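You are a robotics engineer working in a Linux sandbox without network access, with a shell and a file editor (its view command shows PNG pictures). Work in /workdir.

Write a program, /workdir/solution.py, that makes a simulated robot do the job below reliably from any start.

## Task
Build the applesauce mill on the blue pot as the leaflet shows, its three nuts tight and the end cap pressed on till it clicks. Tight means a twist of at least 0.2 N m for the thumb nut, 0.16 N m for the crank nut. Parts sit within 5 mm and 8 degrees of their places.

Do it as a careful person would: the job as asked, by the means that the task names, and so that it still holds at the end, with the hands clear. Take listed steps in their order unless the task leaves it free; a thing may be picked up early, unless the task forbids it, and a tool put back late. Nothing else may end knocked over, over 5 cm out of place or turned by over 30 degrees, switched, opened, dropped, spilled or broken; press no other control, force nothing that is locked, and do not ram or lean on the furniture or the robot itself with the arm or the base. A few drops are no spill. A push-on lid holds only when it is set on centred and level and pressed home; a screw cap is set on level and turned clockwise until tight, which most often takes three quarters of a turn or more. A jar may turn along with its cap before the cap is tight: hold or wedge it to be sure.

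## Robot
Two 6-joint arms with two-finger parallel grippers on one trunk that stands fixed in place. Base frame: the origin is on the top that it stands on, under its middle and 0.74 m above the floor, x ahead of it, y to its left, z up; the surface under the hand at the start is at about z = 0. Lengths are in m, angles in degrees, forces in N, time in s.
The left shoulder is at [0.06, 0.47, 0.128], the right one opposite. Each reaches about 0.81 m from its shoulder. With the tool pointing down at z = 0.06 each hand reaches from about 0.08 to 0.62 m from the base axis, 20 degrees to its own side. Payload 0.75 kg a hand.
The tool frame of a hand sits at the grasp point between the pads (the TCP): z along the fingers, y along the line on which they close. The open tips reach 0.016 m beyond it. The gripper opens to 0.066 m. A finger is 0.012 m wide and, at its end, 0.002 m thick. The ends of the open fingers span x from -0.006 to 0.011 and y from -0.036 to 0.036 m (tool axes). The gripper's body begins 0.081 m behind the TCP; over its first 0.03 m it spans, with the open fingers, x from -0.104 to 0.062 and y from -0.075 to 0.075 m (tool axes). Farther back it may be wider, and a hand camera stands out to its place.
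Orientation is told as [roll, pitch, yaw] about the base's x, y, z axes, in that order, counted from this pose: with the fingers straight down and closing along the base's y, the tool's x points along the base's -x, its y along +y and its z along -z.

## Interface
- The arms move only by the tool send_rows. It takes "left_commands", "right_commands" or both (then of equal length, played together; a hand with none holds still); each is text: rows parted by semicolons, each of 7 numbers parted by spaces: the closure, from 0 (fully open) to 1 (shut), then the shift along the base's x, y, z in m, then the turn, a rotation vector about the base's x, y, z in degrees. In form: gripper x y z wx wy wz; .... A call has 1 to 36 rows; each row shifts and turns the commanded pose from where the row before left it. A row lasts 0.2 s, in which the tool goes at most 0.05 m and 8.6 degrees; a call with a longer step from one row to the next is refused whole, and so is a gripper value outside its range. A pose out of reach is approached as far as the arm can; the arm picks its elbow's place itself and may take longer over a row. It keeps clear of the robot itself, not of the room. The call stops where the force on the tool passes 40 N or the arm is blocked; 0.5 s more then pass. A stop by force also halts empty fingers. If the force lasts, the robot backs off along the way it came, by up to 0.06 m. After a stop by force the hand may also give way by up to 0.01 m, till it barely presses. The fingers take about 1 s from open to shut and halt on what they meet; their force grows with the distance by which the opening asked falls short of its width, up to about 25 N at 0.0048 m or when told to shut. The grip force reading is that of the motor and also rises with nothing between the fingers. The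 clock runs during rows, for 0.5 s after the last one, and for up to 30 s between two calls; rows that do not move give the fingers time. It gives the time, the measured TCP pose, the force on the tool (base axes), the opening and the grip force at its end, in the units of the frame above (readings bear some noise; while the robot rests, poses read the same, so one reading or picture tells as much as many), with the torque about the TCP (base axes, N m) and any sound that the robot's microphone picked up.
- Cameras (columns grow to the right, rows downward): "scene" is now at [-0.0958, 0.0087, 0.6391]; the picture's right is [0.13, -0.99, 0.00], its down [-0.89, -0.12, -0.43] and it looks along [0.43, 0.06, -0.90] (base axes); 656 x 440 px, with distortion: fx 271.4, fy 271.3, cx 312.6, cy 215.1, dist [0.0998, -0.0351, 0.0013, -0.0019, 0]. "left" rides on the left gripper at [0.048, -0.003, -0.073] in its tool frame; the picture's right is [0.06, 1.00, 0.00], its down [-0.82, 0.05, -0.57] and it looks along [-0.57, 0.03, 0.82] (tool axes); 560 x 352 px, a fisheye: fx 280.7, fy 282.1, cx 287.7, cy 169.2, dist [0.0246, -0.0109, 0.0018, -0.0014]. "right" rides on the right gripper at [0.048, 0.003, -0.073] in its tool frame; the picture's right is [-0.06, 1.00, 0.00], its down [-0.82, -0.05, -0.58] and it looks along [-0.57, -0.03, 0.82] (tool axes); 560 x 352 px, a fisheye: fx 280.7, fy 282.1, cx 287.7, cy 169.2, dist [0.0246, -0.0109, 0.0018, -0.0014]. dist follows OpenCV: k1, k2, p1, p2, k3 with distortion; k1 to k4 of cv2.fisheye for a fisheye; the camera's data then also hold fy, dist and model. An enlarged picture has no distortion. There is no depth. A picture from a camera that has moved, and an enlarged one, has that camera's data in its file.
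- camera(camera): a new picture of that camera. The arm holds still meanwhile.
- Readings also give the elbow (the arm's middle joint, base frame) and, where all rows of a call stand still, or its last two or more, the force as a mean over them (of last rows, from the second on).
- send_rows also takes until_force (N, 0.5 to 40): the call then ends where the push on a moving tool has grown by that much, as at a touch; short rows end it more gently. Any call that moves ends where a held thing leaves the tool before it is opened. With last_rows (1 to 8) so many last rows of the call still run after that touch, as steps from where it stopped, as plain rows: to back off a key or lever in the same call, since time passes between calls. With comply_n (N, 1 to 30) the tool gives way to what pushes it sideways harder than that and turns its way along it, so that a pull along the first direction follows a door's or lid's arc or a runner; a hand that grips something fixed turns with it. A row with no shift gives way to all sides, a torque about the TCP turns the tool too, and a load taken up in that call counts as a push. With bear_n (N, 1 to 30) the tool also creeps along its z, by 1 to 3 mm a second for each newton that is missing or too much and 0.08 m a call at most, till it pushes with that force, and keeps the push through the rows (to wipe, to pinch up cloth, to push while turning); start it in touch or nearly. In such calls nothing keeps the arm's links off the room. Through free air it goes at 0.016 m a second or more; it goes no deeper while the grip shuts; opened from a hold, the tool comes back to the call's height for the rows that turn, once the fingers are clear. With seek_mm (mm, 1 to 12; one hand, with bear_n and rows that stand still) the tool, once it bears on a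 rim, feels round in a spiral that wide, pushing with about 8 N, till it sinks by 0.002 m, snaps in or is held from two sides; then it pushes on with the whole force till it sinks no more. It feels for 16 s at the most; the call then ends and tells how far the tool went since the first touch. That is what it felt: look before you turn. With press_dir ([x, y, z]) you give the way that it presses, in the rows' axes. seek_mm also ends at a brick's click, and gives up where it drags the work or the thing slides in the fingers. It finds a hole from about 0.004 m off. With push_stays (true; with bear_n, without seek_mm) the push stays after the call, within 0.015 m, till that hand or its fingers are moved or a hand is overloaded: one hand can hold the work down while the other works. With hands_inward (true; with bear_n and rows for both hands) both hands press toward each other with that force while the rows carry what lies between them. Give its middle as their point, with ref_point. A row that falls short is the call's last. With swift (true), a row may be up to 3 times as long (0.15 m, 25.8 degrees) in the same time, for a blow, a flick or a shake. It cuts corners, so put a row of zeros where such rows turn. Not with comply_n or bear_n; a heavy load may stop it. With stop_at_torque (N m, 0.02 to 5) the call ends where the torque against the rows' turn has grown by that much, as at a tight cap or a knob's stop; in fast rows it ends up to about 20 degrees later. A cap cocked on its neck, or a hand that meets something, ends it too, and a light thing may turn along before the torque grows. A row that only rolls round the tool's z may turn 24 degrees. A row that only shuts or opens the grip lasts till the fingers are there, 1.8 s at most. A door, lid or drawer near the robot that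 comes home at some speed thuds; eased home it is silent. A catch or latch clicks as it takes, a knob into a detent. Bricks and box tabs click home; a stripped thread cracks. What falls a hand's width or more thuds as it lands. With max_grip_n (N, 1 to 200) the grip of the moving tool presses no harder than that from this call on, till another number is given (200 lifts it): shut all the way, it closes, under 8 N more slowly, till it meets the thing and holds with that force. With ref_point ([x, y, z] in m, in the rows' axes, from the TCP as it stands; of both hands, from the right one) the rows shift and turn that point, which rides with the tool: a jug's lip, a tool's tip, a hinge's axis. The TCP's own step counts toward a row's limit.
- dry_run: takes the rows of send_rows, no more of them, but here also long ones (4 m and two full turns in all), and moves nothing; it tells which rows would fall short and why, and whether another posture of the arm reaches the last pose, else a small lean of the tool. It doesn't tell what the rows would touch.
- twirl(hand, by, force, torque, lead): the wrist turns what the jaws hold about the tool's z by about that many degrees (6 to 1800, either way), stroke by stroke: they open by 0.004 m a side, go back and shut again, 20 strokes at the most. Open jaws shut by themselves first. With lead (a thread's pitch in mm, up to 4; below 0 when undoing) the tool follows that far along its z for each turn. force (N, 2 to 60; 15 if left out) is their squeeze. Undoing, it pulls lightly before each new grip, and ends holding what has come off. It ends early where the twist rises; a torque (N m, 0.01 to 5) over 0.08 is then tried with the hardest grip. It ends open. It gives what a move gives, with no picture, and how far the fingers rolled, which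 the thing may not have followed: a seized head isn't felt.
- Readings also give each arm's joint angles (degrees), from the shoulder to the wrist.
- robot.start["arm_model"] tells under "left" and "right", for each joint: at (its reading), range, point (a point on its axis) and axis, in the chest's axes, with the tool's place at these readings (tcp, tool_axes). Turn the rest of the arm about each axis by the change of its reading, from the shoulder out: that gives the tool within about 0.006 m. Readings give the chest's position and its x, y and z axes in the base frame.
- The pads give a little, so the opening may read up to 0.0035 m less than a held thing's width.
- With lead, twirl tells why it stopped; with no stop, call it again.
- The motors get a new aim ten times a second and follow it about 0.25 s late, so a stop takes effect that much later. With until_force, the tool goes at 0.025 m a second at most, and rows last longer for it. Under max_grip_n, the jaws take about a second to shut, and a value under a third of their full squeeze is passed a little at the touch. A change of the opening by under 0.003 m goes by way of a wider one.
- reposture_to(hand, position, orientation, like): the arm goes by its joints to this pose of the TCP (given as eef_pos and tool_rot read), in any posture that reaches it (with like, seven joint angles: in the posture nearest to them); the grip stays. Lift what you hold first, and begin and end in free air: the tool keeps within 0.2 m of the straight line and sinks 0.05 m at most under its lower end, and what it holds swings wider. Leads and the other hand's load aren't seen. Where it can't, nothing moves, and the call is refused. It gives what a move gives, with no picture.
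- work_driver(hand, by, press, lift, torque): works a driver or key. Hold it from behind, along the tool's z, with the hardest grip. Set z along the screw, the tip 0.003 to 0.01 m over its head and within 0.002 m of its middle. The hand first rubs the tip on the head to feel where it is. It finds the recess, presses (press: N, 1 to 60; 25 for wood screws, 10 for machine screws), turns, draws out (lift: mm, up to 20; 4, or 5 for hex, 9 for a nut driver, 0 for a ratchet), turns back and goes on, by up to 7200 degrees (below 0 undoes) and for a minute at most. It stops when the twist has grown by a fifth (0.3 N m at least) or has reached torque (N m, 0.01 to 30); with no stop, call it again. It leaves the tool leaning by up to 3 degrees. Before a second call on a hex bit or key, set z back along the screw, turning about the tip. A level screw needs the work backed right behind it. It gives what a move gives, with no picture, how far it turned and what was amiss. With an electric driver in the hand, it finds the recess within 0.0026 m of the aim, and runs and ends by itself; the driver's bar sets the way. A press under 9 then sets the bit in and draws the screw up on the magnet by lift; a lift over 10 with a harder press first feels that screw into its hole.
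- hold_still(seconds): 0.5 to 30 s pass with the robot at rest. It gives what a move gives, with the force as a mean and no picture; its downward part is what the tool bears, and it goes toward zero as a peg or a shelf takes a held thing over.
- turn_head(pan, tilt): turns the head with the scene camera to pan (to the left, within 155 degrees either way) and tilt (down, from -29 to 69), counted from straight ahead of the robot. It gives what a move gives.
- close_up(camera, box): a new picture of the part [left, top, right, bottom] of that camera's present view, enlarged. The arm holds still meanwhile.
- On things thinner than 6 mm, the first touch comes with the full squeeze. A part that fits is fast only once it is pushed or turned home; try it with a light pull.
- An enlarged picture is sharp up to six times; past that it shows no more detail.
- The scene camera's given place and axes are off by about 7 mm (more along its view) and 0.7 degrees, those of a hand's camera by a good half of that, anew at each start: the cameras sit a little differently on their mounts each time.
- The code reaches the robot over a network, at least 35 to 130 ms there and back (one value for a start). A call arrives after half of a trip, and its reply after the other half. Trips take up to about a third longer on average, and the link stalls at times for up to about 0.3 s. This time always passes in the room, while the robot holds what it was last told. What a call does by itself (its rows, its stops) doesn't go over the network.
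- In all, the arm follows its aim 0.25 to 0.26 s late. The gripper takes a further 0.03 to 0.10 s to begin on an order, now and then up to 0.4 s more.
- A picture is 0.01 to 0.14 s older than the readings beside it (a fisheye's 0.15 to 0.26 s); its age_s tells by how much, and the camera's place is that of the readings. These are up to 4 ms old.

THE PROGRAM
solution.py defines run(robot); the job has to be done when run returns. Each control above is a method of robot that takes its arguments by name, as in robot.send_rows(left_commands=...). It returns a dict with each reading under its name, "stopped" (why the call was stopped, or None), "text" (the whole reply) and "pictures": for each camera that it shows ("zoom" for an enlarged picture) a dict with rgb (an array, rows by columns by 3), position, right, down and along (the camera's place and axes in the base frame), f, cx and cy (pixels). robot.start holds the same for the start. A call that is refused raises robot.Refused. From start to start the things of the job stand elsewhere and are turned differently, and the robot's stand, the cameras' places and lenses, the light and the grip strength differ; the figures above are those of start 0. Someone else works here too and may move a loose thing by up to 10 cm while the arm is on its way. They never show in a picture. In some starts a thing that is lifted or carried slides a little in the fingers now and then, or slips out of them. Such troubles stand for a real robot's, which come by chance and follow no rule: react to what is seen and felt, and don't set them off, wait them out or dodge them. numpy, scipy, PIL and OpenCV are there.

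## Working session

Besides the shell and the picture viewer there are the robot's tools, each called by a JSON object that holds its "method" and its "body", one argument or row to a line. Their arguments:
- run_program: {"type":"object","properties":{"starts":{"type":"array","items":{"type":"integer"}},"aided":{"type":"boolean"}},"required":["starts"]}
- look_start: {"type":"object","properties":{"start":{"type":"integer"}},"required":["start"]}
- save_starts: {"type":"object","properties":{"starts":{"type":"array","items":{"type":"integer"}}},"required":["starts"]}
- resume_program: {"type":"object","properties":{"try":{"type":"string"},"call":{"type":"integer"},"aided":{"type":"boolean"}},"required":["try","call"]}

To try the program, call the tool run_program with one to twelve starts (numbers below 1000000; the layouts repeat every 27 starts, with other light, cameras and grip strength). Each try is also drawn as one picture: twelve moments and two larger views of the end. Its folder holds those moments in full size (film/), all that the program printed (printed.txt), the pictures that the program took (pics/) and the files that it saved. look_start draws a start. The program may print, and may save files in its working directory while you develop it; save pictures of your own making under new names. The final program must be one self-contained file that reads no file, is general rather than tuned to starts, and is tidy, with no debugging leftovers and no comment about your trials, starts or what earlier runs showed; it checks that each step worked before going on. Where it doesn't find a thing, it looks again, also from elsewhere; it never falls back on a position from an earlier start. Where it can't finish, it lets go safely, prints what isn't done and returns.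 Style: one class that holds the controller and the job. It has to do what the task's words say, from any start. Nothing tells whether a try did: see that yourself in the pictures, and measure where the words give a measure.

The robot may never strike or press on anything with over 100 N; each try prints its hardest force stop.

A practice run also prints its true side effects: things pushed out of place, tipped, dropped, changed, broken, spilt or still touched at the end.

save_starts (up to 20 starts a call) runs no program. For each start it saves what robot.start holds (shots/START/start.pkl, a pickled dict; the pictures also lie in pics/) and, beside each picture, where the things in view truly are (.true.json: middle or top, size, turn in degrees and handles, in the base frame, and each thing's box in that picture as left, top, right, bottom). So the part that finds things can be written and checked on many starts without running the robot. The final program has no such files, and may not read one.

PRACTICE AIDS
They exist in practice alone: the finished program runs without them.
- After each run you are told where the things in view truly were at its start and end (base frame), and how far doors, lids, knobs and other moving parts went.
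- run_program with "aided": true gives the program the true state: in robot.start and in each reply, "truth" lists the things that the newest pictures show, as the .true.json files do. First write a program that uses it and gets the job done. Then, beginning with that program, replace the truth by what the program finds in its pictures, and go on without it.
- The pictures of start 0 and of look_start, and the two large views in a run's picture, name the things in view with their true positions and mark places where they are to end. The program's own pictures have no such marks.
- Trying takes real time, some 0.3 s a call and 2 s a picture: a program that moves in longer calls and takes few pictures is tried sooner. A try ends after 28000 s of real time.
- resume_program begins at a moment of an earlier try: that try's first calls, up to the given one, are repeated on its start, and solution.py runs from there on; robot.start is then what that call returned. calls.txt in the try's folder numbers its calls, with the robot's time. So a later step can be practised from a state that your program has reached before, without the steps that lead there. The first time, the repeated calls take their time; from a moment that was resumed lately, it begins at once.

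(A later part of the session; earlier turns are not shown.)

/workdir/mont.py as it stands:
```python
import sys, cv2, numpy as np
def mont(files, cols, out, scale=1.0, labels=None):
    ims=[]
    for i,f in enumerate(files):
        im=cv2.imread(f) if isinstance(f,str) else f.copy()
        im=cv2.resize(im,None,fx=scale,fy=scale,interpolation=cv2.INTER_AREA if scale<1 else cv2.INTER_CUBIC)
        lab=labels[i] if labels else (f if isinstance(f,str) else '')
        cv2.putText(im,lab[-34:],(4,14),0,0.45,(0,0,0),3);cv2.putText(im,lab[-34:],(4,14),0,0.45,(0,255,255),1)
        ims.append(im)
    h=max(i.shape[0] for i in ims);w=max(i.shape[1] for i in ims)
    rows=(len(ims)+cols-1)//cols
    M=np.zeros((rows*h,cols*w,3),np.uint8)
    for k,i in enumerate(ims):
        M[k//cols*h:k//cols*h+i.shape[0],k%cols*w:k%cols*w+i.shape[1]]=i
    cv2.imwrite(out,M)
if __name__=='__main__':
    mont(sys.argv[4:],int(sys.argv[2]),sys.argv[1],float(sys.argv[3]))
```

{"method": "run_program", "body": {
  "starts": [3],
  "aided": true
}}

```text
start 3: the program ran to its end; ended at 4 s after 29 calls; force stops 0; side effects: none; picture: runs/005_start3/film.png
truly, at the start (base frame, m): enamel pot middle [0.273, 0.091, 0.04], turned -4.0 degrees; pot collar middle [0.225, -0.13, 0.009], turned -105.0 degrees; mill bowl middle [0.393, 0.345, 0.051], turned -90.0 degrees; sieve disc middle [0.236, 0.275, 0.011], turned -84.0 degrees; spindle middle [0.425, -0.322, 0.06], turned -77.0 degrees; sweep paddle middle [0.116, -0.337, 0.02], turned 101.0 degrees; spring middle [0.423, -0.427, 0.012], turned -89.0 degrees; thrust washer middle [0.169, 0.375, 0.004], turned 0.0 degrees; bridge bar middle [0.377, -0.13, 0.005], turned -95.0 degrees; bearing bush middle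 [0.099, 0.137, 0.009], turned 104.0 degrees; crank middle [0.458, -0.115, 0.025], turned -87.0 degrees; wooden grip middle [0.212, -0.273, 0.016], turned 78.0 degrees; thumb nut middle [0.263, 0.421, 0.007], turned 151.0 degrees; thumb nut middle [0.232, 0.364, 0.007], turned 172.0 degrees; crank nut middle [0.496, -0.223, 0.008], turned -119.0 degrees; end cap middle [0.417, -0.386, 0.008], turned -46.0 degrees
truly, at the end (base frame, m): enamel pot middle [0.273, 0.091, 0.04], turned -4.0 degrees; pot collar middle [0.225, -0.13, 0.009], turned -105.0 degrees; mill bowl middle [0.393, 0.345, 0.051], turned -90.0 degrees; sieve disc middle [0.236, 0.275, 0.011], turned -84.0 degrees; spindle middle [0.425, -0.322, 0.06], turned -77.0 degrees; sweep paddle middle [0.116, -0.337, 0.02], turned 101.0 degrees; spring middle [0.423, -0.427, 0.012], turned -89.0 degrees; thrust washer middle [0.169, 0.375, 0.004], turned 0.0 degrees; bridge bar middle [0.377, -0.13, 0.005], turned -95.0 degrees; bearing bush middle [0.099, 0.137, 0.009], turned 104.0 degrees; crank middle [0.458, -0.115, 0.025], turned -87.0 degrees; wooden grip middle [0.212, -0.273, 0.016], turned 78.0 degrees; thumb nut middle [0.263, 0.421, 0.007], turned 151.0 degrees; thumb nut middle [0.232, 0.364, 0.007], turned 172.0 degrees; crank nut middle [0.496, -0.223, 0.008], turned -119.0 degrees; end cap middle [0.417, -0.386, 0.008], turned -46.0 degrees
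egrees; no clear posture reaches the last pose from here) dict_keys([]) dict_keys(['stopped', 'text', 'left hand would fall short', 'truth', 'pictures'])
0.9637553691864014 taken dict_keys(['left']) dict_keys(['stopped', 'text', 'taken', 'truth', 'pictures'])
[{'name': 'enamel pot', 'centre': [0.273, 0.091, 0.04], 'size': [0.213, 0.154, 0.08], 'yaw': -4.0, 'tilt': 0, 'foot_top_z': [0.0, 0.08]}, {'name': 'pot collar', 'centre': [0.225, -0.13, 0.009], 'size': [0.164, 0.164, 0.018], 'yaw': -105.0, 'tilt': 0, 'foot_top_z': [0.0, 0.018]}, {'name': 'mill bowl', 'centre': [0.393, 0.345, 0.051], 'size': [0.208, 0.156, 0.101], 'yaw': -90.0, 'tilt': 0, 'foot_top_z': [0.0, 0.101]}, {'name': 'sieve disc', 'centre': [0.236, 0.275, 0.011], 'size': [0.095, 0.095, 0.022], 'yaw': -84.0, 'tilt': 0, 'foot_top_z': [0.0, 0.022]}, {'name': 'spindle', 'centre': [0.425, -0.322, 0.06], 'size': [0.011, 0.011, 0.109], 'yaw': -77.0, 'tilt': 0, 'foot_top_z': [0.005, 0.114]}, {'name': 'sweep paddle', 'centre': [0.116, -0.337, 0.02], 'size': [0.09, 0.09, 0.04], 'yaw': 101.0, 'tilt': 0, 'foot_top_z': [0.0, 0.04]}, {'name': 'spring', 'centre': [0.423, -0.427, 0.012], 'size': [0.018, 0.018, 0.023], 'yaw': -89.0, 'tilt': 0, 'foot_top_z': [0.0, 0.023]}, {'name': 'thrust washer', 'centre': [0.169, 0.375, 0.004], 'size': [0.026, 0.026, 0.007], 'yaw': 0.0, 'tilt': 0, 'foot_top_z': [0.0, 0.007]}, {'name': 'bridge bar', 'centre': [0.377, -0.13, 0.005], 'size': [0.208, 0.032, 0.01], 'yaw': -95.0, 'tilt': 0, 'foot_top_z': [0.0, 0.01]}, {'name': 'bearing bush', 'centre': [0.099, 0.137, 0.009], 'size': [0.026, 0.026, 0.018], 'yaw': 104.0, 'tilt': 0, 'foot_top_z': [0.0, 0.018]}, {'name': 'crank', 'centre': [0.458, -0.115, 0.025], 'size': [0.082, 0.022, 0.05], 'yaw': -87.0, 'tilt': 0, 'foot_top_z': [0.0, 0.05]}, {'name':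 'wooden grip', 'centre': [0.212, -0.273, 0.016], 'size': [0.027, 0.026, 0.031], 'yaw': 78.0, 'tilt': 0, 'foot_top_z': [0.0, 0.031]}, {'name': 'thumb nut', 'centre': [0.263, 0.421, 0.007], 'size': [0.026, 0.026, 0.014], 'yaw': 151.0, 'tilt': 0, 'foot_top_z': [0.0, 0.014]}, {'name': 'thumb nut', 'centre': [0.232, 0.364, 0.007], 'size': [0.026, 0.026, 0.014], 'yaw': 172.0, 'tilt': 0, 'foot_top_z': [0.0, 0.014]}, {'name': 'crank nut', 'centre': [0.496, -0.223, 0.008], 'size': [0.028, 0.028, 0.015], 'yaw': -119.0, 'tilt': 0, 'foot_top_z': [0.0, 0.015]}, {'name': 'end cap', 'centre': [0.417, -0.386, 0.008], 'size': [0.018, 0.018, 0.016], 'yaw': -46.0, 'tilt': 0, 'foot_top_z': [0.0, 0.016]}]
```

```bash
cd /workdir; cut -c1-700 runs/005_start3/printed.txt | head -90; python3 mont.py v/a.jpg 4 0.75 $(ls runs/005_start3/pics/*zoom.png | head -16)
```

```text
/workdir/runs/005_start3 ['.link', 'solution.py', 'printed.txt', 'pics'] 2 3.13.15 (main, Aug  5 2026, 12:25:43) [GCC 15.3.0]
enamel pot 0.8477098941802979
pot collar 0.5099029541015625
mill bowl 0.5130047798156738
sieve disc 0.5305566787719727
spindle 0.507960319519043
sweep paddle 0.5196447372436523
spring 0.5150647163391113
thrust washer 0.4720292091369629
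bridge bar 0.5474896430969238
bearing bush 0.5173945426940918
crank 0.5886082649230957
wooden grip 0.5400083065032959
thumb nut 0.5219488143920898
thumb nut 0.5266273021697998
crank nut 0.5103092193603516
end cap 0.5243010520935059
dict_keys(['stopped', 'text', '10.94 times; it has an f, cx and cy of its own', 'truth', 'pictures']) 10.94 times; it has an f, cx and cy of its own {'position': array([-0.0972, -0.0019,  0.6375]), 'right': array([-0.0308, -0.9995,  0.    ]), 'down': array([-0.913 ,  0.0281, -0.407 ]), 'along': array([ 0.4068, -0.0125, -0.9134]), 'f': 3731.2, 'cx': -1406.2, 'cy': 1287.1, 'age_s': 0.049} (444, 656, 3)
scene [0, 0, 656, 440] {'position': array([-0.0972, -0.0019,  0.6375]), 'right': array([-0.0308, -0.9995,  0.    ]), 'down': array([-0.913 ,  0.0281, -0.407 ]), 'along': array([ 0.4068, -0.0125, -0.9134]), 'f': 355.6, 'cx': 313.6, 'cy': 217.6, 'age_s': 0.022} (444, 656, 3)
656 is not a number from 0 to 560
scene [100, 100, 200, 300] {'position': array([-0.0972, -0.0019,  0.6375]), 'right': array([-0.0308, -0.9995,  0.    ]), 'down': array([-0.913 ,  0.0281, -0.407 ]), 'along': array([ 0.4068, -0.0125, -0.9134]), 'f': 771.0, 'cx': 684.5, 'cy': 255.1, 'age_s': 0.045} (444, 656, 3)
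left [100, 100, 200, 300] {'position': array([0.3144, 0.2082, 0.3055]), 'right': array([-0.0582,  0.9983,  0.008 ]), 'down': array([0.8211, 0.0433, 0.5691]), 'along': array([ 0.5678,  0.0397, -0.8223]), 'f': 632.9, 'cx': 652.3, 'cy': 185.4, 'age_s': 0.19} (560, 560, 3)
scene [100, 100, 400, 150] {'position': array([-0.0972, -0.0019,  0.6375]), 'right': array([-0.0308, -0.9995,  0.    ]), 'down': array([-0.913 ,  0.0281, -0.407 ]), 'along': array([ 0.4068, -0.0125, -0.9134]), 'f': 767.1, 'cx': 460.8, 'cy': 420.4, 'age_s': 0.045} (444, 656, 3)
left [100, 100, 400, 150] {'position': array([0.3144, 0.2082, 0.3055]), 'right': array([-0.0582,  0.9983,  0.008 ]), 'down': array([0.8211, 0.0433, 0.5691]), 'along': array([ 0.5678,  0.0397, -0.8223]), 'f': 455.5, 'cx': 364.0, 'cy': 362.2, 'age_s': 0.19} (560, 560, 3)
scene [100.5, 100.5, 200.2, 200.7] {'position': array([-0.0972, -0.0019,  0.6375]), 'right': array([-0.0308, -0.9995,  0.    ]), 'down': array([-0.913 ,  0.0281, -0.407 ]), 'along': array([ 0.4068, -0.0125, -0.9134]), 'f': 1538.9, 'cx': 1038.4, 'cy': 507.3, 'age_s': 0.035} (444, 656, 3)
left [100.5, 100.5, 200.2, 200.7] {'position': array([0.3144, 0.2082, 0.3055]), 'right': array([-0.0582,  0.9983,  0.008 ]), 'down': array([0.8211, 0.0433, 0.5691]), 'along': array([ 0.5678,  0.0397, -0.8223]), 'f': 1179.6, 'cx': 939.2, 'cy': 374.1, 'age_s': 0.213} (560, 560, 3)
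0.46494007110595703 time_s: 1.9
left_eef_pos: [0.3619, 0.2109, 0.2245]
left_tool_rot: [0.4, 0.3, 0.0]
left_ft_force: [4.1, -2.9, 4.0]
left_ft_torque: [0.13, 0.26, -0.02]
left_opening: 0.066
left_gripper_force: 0.1
left_joint angles: [40.6, 7.8, 0.0, 80.8, -0.1, 91.9, 40.6]
left_elbow: [0.1361, 0.405, 0.4171]
right_eef_pos: [0.2736, -0.0977, 0.2772]
right_tool_rot: [-0.7, 0.3, 0.1]
right_ft_force: [-0.9, -1.9, -0.7]
right_ft_torque: [0.07, -0.01, 0.02]
right_opening: 0.066
right_gripper_force: 0.0
right_joint angles: [60.2, 16.4, 0.0, 58.5, 0.0, 105.8, 60.0]
right_elbow: [0.131, -0.347, 0.3989]
left joints allow a turn about the tool's z of: [210.0, -130.0]
chest position: [0.0001, -0.0, 0.1281]
chest axes: [[1.0, 0.0, 0.0], [0.0, 1.0, 0.0], [0.0, 0.0, 1.0]]
head pan, tilt: [-1.8, 66.0] dict_keys([]) dict_keys(['stopped', 'text', 'time_s', 'left_eef_pos', 'left_tool_rot', 'left_ft_force', 'left_ft_torque', 'left_opening', 'left_gripper_force', 'left_joint angles', 'left_elbow', 'right_eef_pos', 'right_tool_rot', 'right_ft_force', 'right_ft_torque', 'right_opening', 'right_gripper_force', 'right_joint angles', 'right_elbow', "left joints allow a turn about the tool's z of", 'chest position', 'chest axes', 'head pan, tilt', 'truth', 'pictures'])
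0.6134283542633057 time_s: 2.9
left_eef_pos: [0.3618, 0.211, 0.224]
left_tool_rot: [0.5, 0.4, 0.0]
left_ft_force: [4.7, -3.3, 4.2]
left_mean force: [4.4, -3.36, 4.64]
left_ft_torque: [0.11, 0.26, -0.01]
left_opening: 0.066
left_gripper_force: 0.0
left_joint angles: [40.7, 7.8, 0.0, 80.9, -0.1, 91.8, 40.6]
left_elbow: [0.1361, 0.405, 0.4171]
right_eef_pos: [0.2736, -0.0977, 0.2772]
right_tool_rot: [-0.7, 0.3, 0.1]
right_ft_force: [-1.1, -1.7, -0.7]
right_mean force: [-0.71, -1.63, -1.1]
right_ft_torque: [0.08, -0.04, 0.02]
right_opening: 0.066
right_gripper_force: 0.1
right_joint angles: [60.2, 16.4, 0.0, 58.5, 0.0, 105.8, 60.0]
right_elbow: [0.131, -0.347, 0.3989]
chest position: [0.0001, -0.0, 0.1281]
chest axes: [[1.0, 0.0, 0.0], [0.0, 1.0, 0.0], [0.0, 0.0, 1.0]]
head pan, tilt: [-1.8, 66.0] dict_keys([]) dict_keys(['stopped', 'text', 'time_s', 'left_eef_pos', 'left_tool_rot', 'left_ft_force', 'left_mean force', 'left_ft_torque', 'left_opening', 'left_gripper_force', 'left_joint angles', 'left_elbow', 'right_eef_pos', 'right_tool_rot', 'right_ft_force', 'right_mean force', 'right_ft_torque', 'right_opening', 'right_gripper_force', 'right_joint angles', 'right_elbow', 'chest position', 'chest axes', 'head pan, tilt', 'truth', 'pictures'])
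0.7505555152893066 time_s: 4.2
left_eef_pos: [0.3618, 0.2112, 0.2237]
left_tool_rot: [0.5, 0.4, 0.0]
left_ft_force: [4.0, -2.9, 4.3]
left_ft_torque: [0.11, 0.21, -0.01]
left_opening: 0.066
left_gripper_force: 0.2
left_joint angles: [40.7, 7.8, 0.0, 81.0, -0.1, 91.8, 40.6]
left_elbow: [0.1361, 0.405, 0.4171]
right_eef_pos: [0.2736, -0.0976, 0.2772]
right_tool_rot: [-0.7, 0.3, 0.1]
right_ft_force: [-1.1, -1.1, -0.2]
right_ft_torque: [0.07, -0.04, 0.0]
right_opening: 0.066
right_gripper_force: 0.0
right_joint angles: [60.2, 16.4, 0.0, 58.5, 0.0, 105.8, 60.0]
right_elbow: [0.131, -0.347, 0.3989]
chest position: [0.0001, -0.0, 0.1281]
chest axes: [[1.0, 0.0, 0.0], [0.0, 1.0, 0.0], [0.0, 0.0, 1.0]]
head pan, tilt: [0.0, 50.1] dict_keys([]) dict_keys(['stopped', 'text', 'time_s', 'left_eef_pos', 'left_tool_rot', 'left_ft_force', 'left_ft_torque', 'left_opening', 'left_gripper_force', 'left_joint angles', 'left_elbow', 'right_eef_pos', 'right_tool_rot', 'right_ft_force', 'right_ft_torque', 'right_opening', 'right_gripper_force', 'right_joint angles', 'right_elbow', 'chest position', 'chest axes', 'head pan, tilt', 'truth', 'pictures'])
0.1925830841064453 left hand would fall short: row 2 (row 2: the arm is stretched; short by 0.732 m and 0.0 degrees; no clear posture reaches the last pose from here) dict_keys([]) dict_keys(['stopped', 'text', 'left hand would fall short', 'truth', 'pictures'])
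```

View /workdir/v/a.jpg

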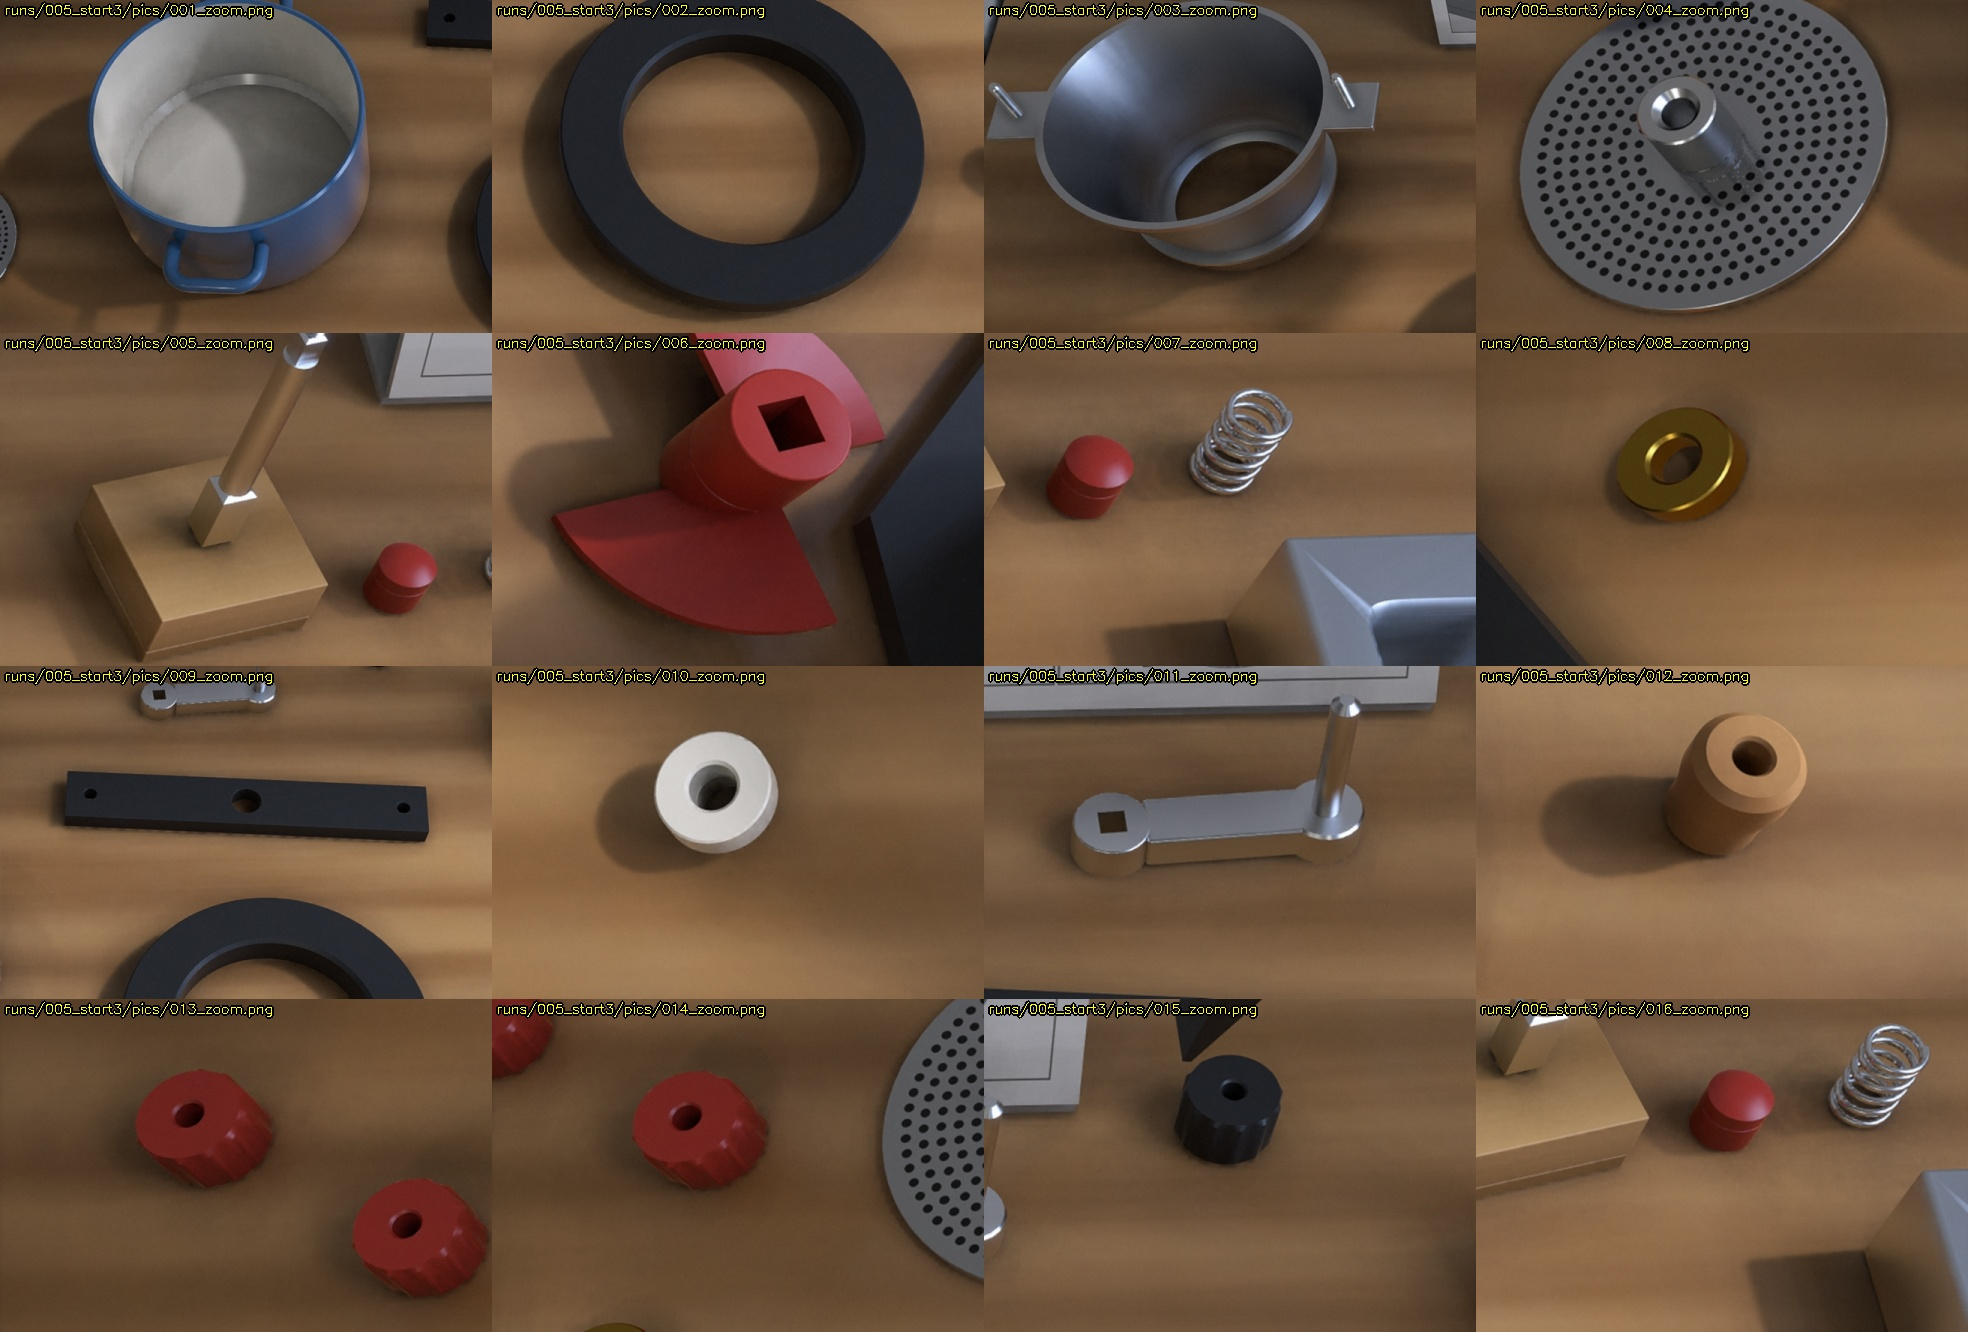

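View /workdir/runs/005_start3/film.png

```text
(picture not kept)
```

```bash
cd /workdir; python3 - <<'E'
import json,collections,numpy as np
names=['enamel pot','pot collar','mill bowl','sieve disc','spindle','sweep paddle','spring','thrust washer','bridge bar','bearing bush','crank','wooden grip','thumb nut','crank nut','end cap']
print('   '+' '.join(f'{n.split()[-1][:7]:>7}' for n in names))
for s in range(27):
    seen={}
    for c in ['scene','left','right']:
        for t in json.load(open(f'shots/{s}/pics/000_{c}.true.json'))['things']:
            seen[(t['name'],tuple(t['centre']))]=t
    out=[]
    for n in names:
        l=[t for t in seen.values() if t['name']==n]
        if not l: out.append('      -')
        for t in l:
            c=np.array(t['centre'][:2]); out.append('  %2d/%2d'%(min(99,100*np.hypot(*(c-[.06,.47]))),min(99,100*np.hypot(*(c-[.06,-.47])))))
    print('%2d'%s,' '.join(out), [t['centre'][:2] for t in seen.values() if t['name']=='enamel pot'])
for s in (0,27,1,28):
    print([t['centre'] for t in json.load(open(f'shots/{s}/pics/000_scene.true.json'))['things']][:4])
for s in range(0,40,3):
    j=json.load(open(f'shots/{s}/pics/000_scene.json')); k=json.load(open(f'shots/{s}/pics/000_left.json'));print(j['position'],j['f'],j['cx'],j['cy'],j['dist'],k['f'],k['cx'],k['cy'])
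E
cat > solution.py <<'E'
import numpy as np, cv2, os, sys, time
def run(robot):
    t0=time.time(); print('begin',t0%10000)
    for i in range(4):
        r=robot.send_rows(left_commands=';'.join(['0 0 0 -0.002 0 0 0']*18+['0 0 0 0.002 0 0 0']*18))
    print('sim',r['time_s'],time.time()-t0); t0=time.time()
    for i in range(10):
        robot.close_up(camera='left',box=[100,100,200,200])
    print('pics',time.time()-t0, 'end',time.time()%10000)
E
```

```text
       pot  collar    bowl    disc spindle  paddle  spring  washer     bar    bush   crank    grip     nut     nut     cap
 0   44/60   64/37   35/88   24/70   86/48   79/22   91/32   51/71   73/45   28/75   81/56   58/36   21/91   55/66   97/38   83/31 [[0.288, 0.088]]
 1   41/63   61/42   33/89   22/80   83/40   76/26   75/38   13/81   81/57   14/88   70/54   66/27   32/61   46/72   92/38   54/39 [[0.291, 0.126]]
 2   49/65   61/41   30/97   37/58   84/42   75/20   94/58   22/73   67/49   17/92   67/56   76/49   36/83   28/71   88/61   82/32 [[0.38, 0.096]]
 3   43/60   62/37   35/88   26/76   87/39   80/14   96/36   14/85   67/46   33/60   70/53   75/24   20/91   20/85   81/50   92/36 [[0.273, 0.091]]
 4   45/60   65/39   35/88   23/79   86/34   82/25   91/47   19/94   72/46   18/75   59/59   59/34   45/49   44/75   81/54   63/31 [[0.294, 0.085]]
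 5   45/60   66/42   40/91   22/97   90/46   66/27   68/30   20/73   75/52   32/63   58/64   89/68   18/76   28/76   90/60   80/34 [[0.3, 0.083]]
 6   46/74   57/49   42/99   14/98   82/50   58/37   90/59   34/70   67/56   45/97   77/59   81/39   27/99   23/86   86/61   66/63 [[0.424, 0.185]]
 7   45/61   65/35   35/88   26/67   88/42   81/16   89/55   31/65   71/49   17/97   86/31   94/35   17/82   20/85   57/63   96/56 [[0.305, 0.091]]
 8   45/57   66/36   34/89   26/75   86/40   83/20   81/35   14/88   73/49   16/79   57/62       -   20/94   24/84   80/53   75/41 [[0.269, 0.067]]
 9   47/56   64/37   43/99   42/75   85/38   80/24   61/59   35/71   72/49   26/71   91/50   68/46   27/96   28/90   58/63   61/66 [[0.283, 0.05]]
10   47/63   58/37   36/85   38/56       -   81/22   69/36   22/81   75/46   12/83   59/47   94/39   22/72   31/73   85/39   71/23 [[0.344, 0.093]]
11   45/66   61/41   37/96   17/85   88/51   74/22   82/19   37/61   70/51   16/99   65/63   77/61   32/68   42/82   56/73   80/39 [[0.364, 0.126]]
12   45/57   65/38   36/84   29/64   89/37   82/24   82/33   32/98   76/47   39/56   96/50   77/20   13/80   17/80   50/67   46/48 [[0.274, 0.068]]
13   43/58   64/38   33/88   17/78   85/36   82/24   96/38   30/74   71/45   45/49   56/62   75/48   17/95   20/85   83/54   89/43 [[0.257, 0.079]]
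14   48/61   65/42   35/91   31/67   82/36   76/20   91/43   11/83   74/49   22/86   72/58   92/50   25/80   38/77   83/58   88/39 [[0.348, 0.075]]
15   46/69   62/45   38/93   17/79   78/56   74/27   82/35   22/87   69/52   15/90   33/62   68/60   17/99   26/80   82/44   86/37 [[0.385, 0.141]]
16   45/56   64/38   34/86   20/73   85/45   82/24   96/34   40/99   75/42   32/71   68/52   84/54   14/84   16/93   75/20   93/40 [[0.252, 0.06]]
17   47/59   65/40   39/98   32/62   89/41   69/24   95/48   41/80   85/50   36/79   54/70   72/56   26/83   47/81   96/55   52/41 [[0.321, 0.068]]
18   42/69   59/43   39/94   29/65   85/44   75/29   83/38   34/99   63/53   24/76   69/57   78/57   16/93   59/67   76/49 [[0.348, 0.163]]
19   42/66   59/42   32/96   38/56   81/56   76/22   82/26   19/74   69/51   14/89   88/50   83/38   19/99   19/91   58/65   90/36 [[0.334, 0.141]]
20   50/62   59/37   34/87   41/54   88/57   79/17   95/38   29/67   73/42   17/85   69/53   88/26   23/70   32/68   90/41   89/32 [[0.377, 0.072]]
21   51/65   62/45   39/94   28/77   87/50   71/24   88/58   44/77   69/52   17/78   69/59   78/53   15/99   18/88   85/64   87/37 [[0.403, 0.091]]
22   41/68   60/46   36/95   21/88   90/45   80/34   77/52   13/98   69/52   22/99   48/81   70/29   14/79   21/77   88/54   57/64 [[0.338, 0.159]]
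23   42/65   59/46   50/99   32/84   90/56   71/28   82/38   27/99   69/52   21/93   86/65   65/63   13/81   43/82   84/42   73/22 [[0.316, 0.134]]
24   39/56   62/37   29/91   19/75   86/35   70/23   64/59   54/66   63/52   31/76   48/62   88/56   16/87   38/74   79/41   77/53 [[0.15, 0.086]]
25   47/58   66/41   41/97   31/62   91/39   82/24   87/32   14/92   73/53   17/81   55/70   87/52   23/73   25/90   89/62   58/37 [[0.312, 0.062]]
26   51/62   64/36   38/91   22/72   85/36   81/24   90/45   42/76   73/49   37/59   74/56   80/51   19/86   24/87   85/50   99/43 [[0.38, 0.069]]
[[0.288, 0.088, 0.04], [0.254, -0.149, 0.009], [0.393, 0.345, 0.051], [0.119, 0.228, 0.011]]
[[0.288, 0.088, 0.04], [0.254, -0.149, 0.009], [0.393, 0.345, 0.051], [0.119, 0.228, 0.011]]
[[0.291, 0.126, 0.04], [0.272, -0.102, 0.009], [0.381, 0.364, 0.051], [0.227, 0.315, 0.011]]
[[0.291, 0.126, 0.04], [0.272, -0.102, 0.009], [0.381, 0.364, 0.051], [0.227, 0.315, 0.011]]
[-0.0958, 0.0087, 0.6391] 271.4 312.6 215.1 [0.0998, -0.0351, 0.0013, -0.0019, 0] 280.7 287.7 169.2
[-0.0972, -0.0019, 0.6375] 341.2 312.6 215.1 [0.0998, -0.0351, 0.0013, -0.0019, 0] 280.7 287.7 169.2
[-0.089, 0.0244, 0.649] 275.1 312.6 215.1 [0.0998, -0.0351, 0.0013, -0.0019, 0] 280.7 287.7 169.2
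[-0.0836, 0.006, 0.6509] 253.7 312.6 215.1 [0.0998, -0.0351, 0.0013, -0.0019, 0] 280.7 287.7 169.2
[-0.0924, 0.0033, 0.6417] 318.8 312.6 215.1 [0.0998, -0.0351, 0.0013, -0.0019, 0] 280.7 287.7 169.2
[-0.0888, 0.0174, 0.6471] 302.5 312.6 215.1 [0.0998, -0.0351, 0.0013, -0.0019, 0] 280.7 287.7 169.2
[-0.0839, 0.0162, 0.6521] 320.0 312.6 215.1 [0.0998, -0.0351, 0.0013, -0.0019, 0] 280.7 287.7 169.2
[-0.0916, 0.0142, 0.6437] 271.7 312.6 215.1 [0.0998, -0.0351, 0.0013, -0.0019, 0] 280.7 287.7 169.2
[-0.0957, 0.017, 0.6406] 261.4 312.6 215.1 [0.0998, -0.0351, 0.0013, -0.0019, 0] 280.7 287.7 169.2
[-0.0891, 0.0034, 0.6448] 324.3 312.6 215.1 [0.0998, -0.0351, 0.0013, -0.0019, 0] 280.7 287.7 169.2
[-0.0991, -0.0045, 0.6362] 269.6 312.6 215.1 [0.0998, -0.0351, 0.0013, -0.0019, 0] 280.7 287.7 169.2
[-0.1023, 0.0268, 0.6382] 262.7 312.6 215.1 [0.0998, -0.0351, 0.0013, -0.0019, 0] 280.7 287.7 169.2
[-0.0872, 0.0118, 0.6475] 328.1 312.6 215.1 [0.0998, -0.0351, 0.0013, -0.0019, 0] 280.7 287.7 169.2
[-0.1005, 0.0034, 0.6351] 276.2 312.6 215.1 [0.0998, -0.0351, 0.0013, -0.0019, 0] 280.7 287.7 169.2
```

{"method": "run_program", "body": {
  "starts": [0,1,2,3,4,5]
}}

```text
start 0: the program ran to its end; ended at 32 s after 14 calls; force stops 0; side effects: none; picture: runs/006_start0/film.png
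truly, at the start (base frame, m): enamel pot middle [0.288, 0.088, 0.04], turned -85.0 degrees; pot collar middle [0.254, -0.149, 0.009], turned -99.0 degrees; mill bowl middle [0.393, 0.345, 0.051], turned -90.0 degrees; sieve disc middle [0.119, 0.228, 0.011], turned -102.0 degrees; spindle middle [0.499, -0.271, 0.06], turned -70.0 degrees; sweep paddle middle [0.22, -0.306, 0.02], turned 174.0 degrees; spring middle [0.376, -0.388, 0.012], turned -32.0 degrees; thrust washer middle [0.446, 0.136, 0.004], turned 20.0 degrees; bridge bar middle [0.404, -0.179, 0.005], turned -94.0 degrees; bearing bush middle [0.259, 0.26, 0.009], turned -37.0 degrees; crank middle [0.551, -0.185, 0.025], turned -1.0 degrees; wooden grip middle [0.097, -0.111, 0.016], turned -53.0 degrees; thumb nut middle [0.272, 0.418, 0.007], turned 120.0 degrees; thumb nut middle [0.449, 0.072, 0.007], turned 147.0 degrees; crank nut middle [0.444, -0.431, 0.008], turned 45.0 degrees; end cap middle [0.339, -0.321, 0.008], turned 94.0 degrees
truly, at the end (base frame, m): enamel pot middle [0.288, 0.088, 0.04], turned -85.0 degrees; pot collar middle [0.254, -0.149, 0.009], turned -99.0 degrees; mill bowl middle [0.393, 0.345, 0.051], turned -90.0 degrees; sieve disc middle [0.119, 0.228, 0.011], turned -102.0 degrees; spindle middle [0.499, -0.271, 0.06], turned -70.0 degrees; sweep paddle middle [0.22, -0.306, 0.02], turned 174.0 degrees; spring middle [0.376, -0.388, 0.012], turned -32.0 degrees; thrust washer middle [0.446, 0.136, 0.004], turned 20.0 degrees; bridge bar middle [0.404, -0.179, 0.005], turned -94.0 degrees; bearing bush middle [0.259, 0.26, 0.009], turned -37.0 degrees; crank middle [0.551, -0.185, 0.025], turned -1.0 degrees; wooden grip middle [0.097, -0.111, 0.016], turned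 -53.0 degrees; thumb nut middle [0.272, 0.418, 0.007], turned 120.0 degrees; thumb nut middle [0.449, 0.072, 0.007], turned 147.0 degrees; crank nut middle [0.444, -0.431, 0.008], turned 45.0 degrees; end cap middle [0.339, -0.321, 0.008], turned 94.0 degrees
begin 6275.50363278389
sim 31.1 29.477242946624756
pics 10.131916761398315 end 6315.112822771072

start 1: the program ran to its end; ended at 32 s after 14 calls; force stops 0; side effects: none; picture: runs/006_start1/film.png
truly, at the start (base frame, m): enamel pot middle [0.291, 0.126, 0.04], turned -89.0 degrees; pot collar middle [0.272, -0.102, 0.009], turned -94.0 degrees; mill bowl middle [0.381, 0.364, 0.051], turned -90.0 degrees; sieve disc middle [0.227, 0.315, 0.011], turned -79.0 degrees; spindle middle [0.417, -0.282, 0.06], turned -100.0 degrees; sweep paddle middle [0.232, -0.271, 0.02], turned 121.0 degrees; spring middle [0.354, -0.226, 0.012], turned 2.0 degrees; thrust washer middle [0.101, 0.342, 0.004], turned -151.0 degrees; bridge bar middle [0.558, -0.174, 0.005], turned 0.0 degrees; bearing bush middle [0.191, 0.402, 0.009], turned 162.0 degrees; crank middle [0.465, -0.109, 0.025], turned 0.0 degrees; wooden grip middle [0.047, -0.192, 0.016], turned 3.0 degrees; thumb nut middle [0.09, 0.147, 0.007], turned -8.0 degrees; thumb nut middle [0.414, 0.162, 0.007], turned 143.0 degrees; crank nut middle [0.434, -0.373, 0.008], turned -68.0 degrees; end cap middle [0.108, -0.077, 0.008], turned -160.0 degrees
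truly, at the end (base frame, m): enamel pot middle [0.291, 0.126, 0.04], turned -89.0 degrees; pot collar middle [0.272, -0.102, 0.009], turned -94.0 degrees; mill bowl middle [0.381, 0.364, 0.051], turned -90.0 degrees; sieve disc middle [0.227, 0.315, 0.011], turned -79.0 degrees; spindle middle [0.417, -0.282, 0.06], turned -100.0 degrees; sweep paddle middle [0.232, -0.271, 0.02], turned 121.0 degrees; spring middle [0.354, -0.226, 0.012], turned 2.0 degrees; thrust washer middle [0.101, 0.342, 0.004], turned -151.0 degrees; bridge bar middle [0.558, -0.174, 0.005], turned 0.0 degrees; bearing bush middle [0.191, 0.402, 0.009], turned 162.0 degrees; crank middle [0.465, -0.109, 0.025], turned 0.0 degrees; wooden grip middle [0.047, -0.192, 0.016], turned 3.0 degrees; thumb nut middle [0.09, 0.147, 0.007], turned -8.0 degrees; thumb nut middle [0.414, 0.162, 0.007], turned 143.0 degrees; crank nut middle [0.434, -0.373, 0.008], turned -68.0 degrees; end cap middle [0.108, -0.077, 0.008], turned -160.0 degrees
begin 6221.693331241608
sim 31.2 33.28000020980835
pics 16.446695566177368 end 6271.4200665950775

start 2: the program ran to its end; ended at 32 s after 14 calls; force stops 0; side effects: none; picture: runs/006_start2/film.png
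truly, at the start (base frame, m): enamel pot middle [0.38, 0.096, 0.04], turned 178.0 degrees; pot collar middle [0.26, -0.112, 0.009], turned -92.0 degrees; mill bowl middle [0.366, 0.452, 0.051], turned -94.0 degrees; sieve disc middle [0.153, 0.111, 0.011], turned -131.0 degrees; spindle middle [0.442, -0.285, 0.06], turned -106.0 degrees; sweep paddle middle [0.151, -0.282, 0.02], turned 129.0 degrees; spring middle [0.616, -0.292, 0.012], turned -98.0 degrees; thrust washer middle [0.15, 0.261, 0.004], turned -175.0 degrees; bridge bar middle [0.403, -0.116, 0.005], turned -89.0 degrees; bearing bush middle [0.233, 0.439, 0.009], turned 28.0 degrees; crank middle [0.459, -0.072, 0.025], turned -92.0 degrees; wooden grip middle [0.464, -0.176, 0.016], turned 34.0 degrees; thumb nut middle [0.385, 0.302, 0.007], turned -40.0 degrees; thumb nut middle [0.217, 0.232, 0.007], turned -61.0 degrees; crank nut middle [0.62, -0.216, 0.008], turned -20.0 degrees; end cap middle [0.345, -0.307, 0.008], turned -105.0 degrees
truly, at the end (base frame, m): enamel pot middle [0.38, 0.096, 0.04], turned 178.0 degrees; pot collar middle [0.26, -0.112, 0.009], turned -92.0 degrees; mill bowl middle [0.366, 0.452, 0.051], turned -94.0 degrees; sieve disc middle [0.153, 0.111, 0.011], turned -131.0 degrees; spindle middle [0.442, -0.285, 0.06], turned -106.0 degrees; sweep paddle middle [0.151, -0.282, 0.02], turned 129.0 degrees; spring middle [0.616, -0.292, 0.012], turned -98.0 degrees; thrust washer middle [0.15, 0.261, 0.004], turned -175.0 degrees; bridge bar middle [0.403, -0.116, 0.005], turned -89.0 degrees; bearing bush middle [0.233, 0.439, 0.009], turned 28.0 degrees; crank middle [0.459, -0.072, 0.025], turned -92.0 degrees; wooden grip middle [0.464, -0.176, 0.016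], turned 34.0 degrees; thumb nut middle [0.385, 0.302, 0.007], turned -40.0 degrees; thumb nut middle [0.217, 0.232, 0.007], turned -61.0 degrees; crank nut middle [0.62, -0.216, 0.008], turned -20.0 degrees; end cap middle [0.345, -0.307, 0.008], turned -105.0 degrees
begin 6234.689362287521
sim 31.2 31.1130154132843
pics 15.92212462425232 end 6281.724552869797

start 3: the program ran to its end; ended at 31 s after 14 calls; force stops 0; side effects: none; picture: runs/006_start3/film.png
truly, at the start (base frame, m): enamel pot middle [0.273, 0.091, 0.04], turned -4.0 degrees; pot collar middle [0.225, -0.13, 0.009], turned -105.0 degrees; mill bowl middle [0.393, 0.345, 0.051], turned -90.0 degrees; sieve disc middle [0.236, 0.275, 0.011], turned -84.0 degrees; spindle middle [0.425, -0.322, 0.06], turned -77.0 degrees; sweep paddle middle [0.116, -0.337, 0.02], turned 101.0 degrees; spring middle [0.423, -0.427, 0.012], turned -89.0 degrees; thrust washer middle [0.169, 0.375, 0.004], turned 0.0 degrees; bridge bar middle [0.377, -0.13, 0.005], turned -95.0 degrees; bearing bush middle [0.099, 0.137, 0.009], turned 104.0 degrees; crank middle [0.458, -0.115, 0.025], turned -87.0 degrees; wooden grip middle [0.212, -0.273, 0.016], turned 78.0 degrees; thumb nut middle [0.263, 0.421, 0.007], turned 151.0 degrees; thumb nut middle [0.232, 0.364, 0.007], turned 172.0 degrees; crank nut middle [0.496, -0.223, 0.008], turned -119.0 degrees; end cap middle [0.417, -0.386, 0.008], turned -46.0 degrees
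truly, at the end (base frame, m): enamel pot middle [0.273, 0.091, 0.04], turned -4.0 degrees; pot collar middle [0.225, -0.13, 0.009], turned -105.0 degrees; mill bowl middle [0.393, 0.345, 0.051], turned -90.0 degrees; sieve disc middle [0.236, 0.275, 0.011], turned -84.0 degrees; spindle middle [0.425, -0.322, 0.06], turned -77.0 degrees; sweep paddle middle [0.116, -0.337, 0.02], turned 101.0 degrees; spring middle [0.423, -0.427, 0.012], turned -89.0 degrees; thrust washer middle [0.169, 0.375, 0.004], turned 0.0 degrees; bridge bar middle [0.377, -0.13, 0.005], turned -95.0 degrees; bearing bush middle [0.099, 0.137, 0.009], turned 104.0 degrees; crank middle [0.458, -0.115, 0.025], turned -87.0 degrees; wooden grip middle [0.212, -0.273, 0.016], turned 78.0 degrees; thumb nut middle [0.263, 0.421, 0.007], turned 151.0 degrees; thumb nut middle [0.232, 0.364, 0.007], turned 172.0 degrees; crank nut middle [0.496, -0.223, 0.008], turned -119.0 degrees; end cap middle [0.417, -0.386, 0.008], turned -46.0 degrees
begin 6232.83410692215
sim 31.0 31.779600620269775
pics 14.745707273483276 end 6279.359460115433

start 4: the program ran to its end; ended at 32 s after 14 calls; force stops 0; side effects: none; picture: runs/006_start4/film.png
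truly, at the start (base frame, m): enamel pot middle [0.294, 0.085, 0.04], turned -90.0 degrees; pot collar middle [0.275, -0.144, 0.009], turned -85.0 degrees; mill bowl middle [0.393, 0.345, 0.051], turned -90.0 degrees; sieve disc middle [0.229, 0.302, 0.011], turned 153.0 degrees; spindle middle [0.382, -0.337, 0.06], turned -66.0 degrees; sweep paddle middle [0.271, -0.323, 0.02], turned -8.0 degrees; spring middle [0.515, -0.321, 0.012], turned 120.0 degrees; thrust washer middle [0.25, 0.451, 0.004], turned -41.0 degrees; bridge bar middle [0.413, -0.168, 0.005], turned -90.0 degrees; bearing bush middle [0.026, 0.285, 0.009], turned 13.0 degrees; crank middle [0.421, -0.003, 0.025], turned 105.0 degrees; wooden grip middle [0.03, -0.128, 0.016], turned 145.0 degrees; thumb nut middle [0.122, 0.02, 0.007], turned 129.0 degrees; thumb nut middle [0.415, 0.198, 0.007], turned 109.0 degrees; crank nut middle [0.534, -0.196, 0.008], turned -43.0 degrees; end cap middle [0.127, -0.161, 0.008], turned -127.0 degrees
truly, at the end (base frame, m): enamel pot middle [0.294, 0.085, 0.04], turned -90.0 degrees; pot collar middle [0.275, -0.144, 0.009], turned -85.0 degrees; mill bowl middle [0.393, 0.345, 0.051], turned -90.0 degrees; sieve disc middle [0.229, 0.302, 0.011], turned 153.0 degrees; spindle middle [0.382, -0.337, 0.06], turned -66.0 degrees; sweep paddle middle [0.271, -0.323, 0.02], turned -8.0 degrees; spring middle [0.515, -0.321, 0.012], turned 120.0 degrees; thrust washer middle [0.25, 0.451, 0.004], turned -41.0 degrees; bridge bar middle [0.413, -0.168, 0.005], turned -90.0 degrees; bearing bush middle [0.026, 0.285, 0.009], turned 13.0 degrees; crank middle [0.421, -0.003, 0.025], turned 105.0 degrees; wooden grip middle [0.03, -0.128, 0.016], turned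 145.0 degrees; thumb nut middle [0.122, 0.02, 0.007], turned 129.0 degrees; thumb nut middle [0.415, 0.198, 0.007], turned 109.0 degrees; crank nut middle [0.534, -0.196, 0.008], turned -43.0 degrees; end cap middle [0.127, -0.161, 0.008], turned -127.0 degrees
begin 6275.309695005417
sim 31.3 28.821074962615967
pics 10.576209306716919 end 6314.707009315491

start 5: the program ran to its end; ended at 32 s after 14 calls; force stops 0; side effects: none; picture: runs/006_start5/film.png
truly, at the start (base frame, m): enamel pot middle [0.3, 0.083, 0.04], turned -81.0 degrees; pot collar middle [0.33, -0.142, 0.009], turned -88.0 degrees; mill bowl middle [0.445, 0.359, 0.051], turned -91.0 degrees; sieve disc middle [0.28, 0.481, 0.011], turned -119.0 degrees; spindle middle [0.498, -0.325, 0.06], turned -90.0 degrees; sweep paddle middle [0.089, -0.194, 0.02], turned -81.0 degrees; spring middle [0.208, -0.203, 0.012], turned 125.0 degrees; thrust washer middle [0.072, 0.261, 0.004], turned 158.0 degrees; bridge bar middle [0.478, -0.158, 0.005], turned -93.0 degrees; bearing bush middle [0.144, 0.161, 0.009], turned 136.0 degrees; crank middle [0.459, 0.043, 0.025], turned -175.0 degrees; wooden grip middle [0.68, -0.174, 0.016], turned -70.0 degrees; thumb nut middle [0.123, 0.293, 0.007], turned -131.0 degrees; thumb nut middle [0.258, 0.27, 0.007], turned 119.0 degrees; crank nut middle [0.621, -0.24, 0.008], turned 23.0 degrees; end cap middle [0.353, -0.281, 0.008], turned 65.0 degrees
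truly, at the end (base frame, m): enamel pot middle [0.3, 0.083, 0.04], turned -81.0 degrees; pot collar middle [0.33, -0.142, 0.009], turned -88.0 degrees; mill bowl middle [0.445, 0.359, 0.051], turned -91.0 degrees; sieve disc middle [0.28, 0.481, 0.011], turned -119.0 degrees; spindle middle [0.498, -0.325, 0.06], turned -90.0 degrees; sweep paddle middle [0.089, -0.194, 0.02], turned -81.0 degrees; spring middle [0.208, -0.203, 0.012], turned 125.0 degrees; thrust washer middle [0.072, 0.261, 0.004], turned 158.0 degrees; bridge bar middle [0.478, -0.158, 0.005], turned -93.0 degrees; bearing bush middle [0.144, 0.161, 0.009], turned 136.0 degrees; crank middle [0.459, 0.043, 0.025], turned -175.0 degrees; wooden grip middle [0.68, -0.174, 0.016], turned -70.0 degrees; thumb nut middle [0.123, 0.293, 0.007], turned -131.0 degrees; thumb nut middle [0.258, 0.27, 0.007], turned 119.0 degrees; crank nut middle [0.621, -0.24, 0.008], turned 23.0 degrees; end cap middle [0.353, -0.281, 0.008], turned 65.0 degrees
begin 6223.719790220261
sim 31.1 30.523378372192383
pics 16.927791595458984 end 6271.171001672745
```

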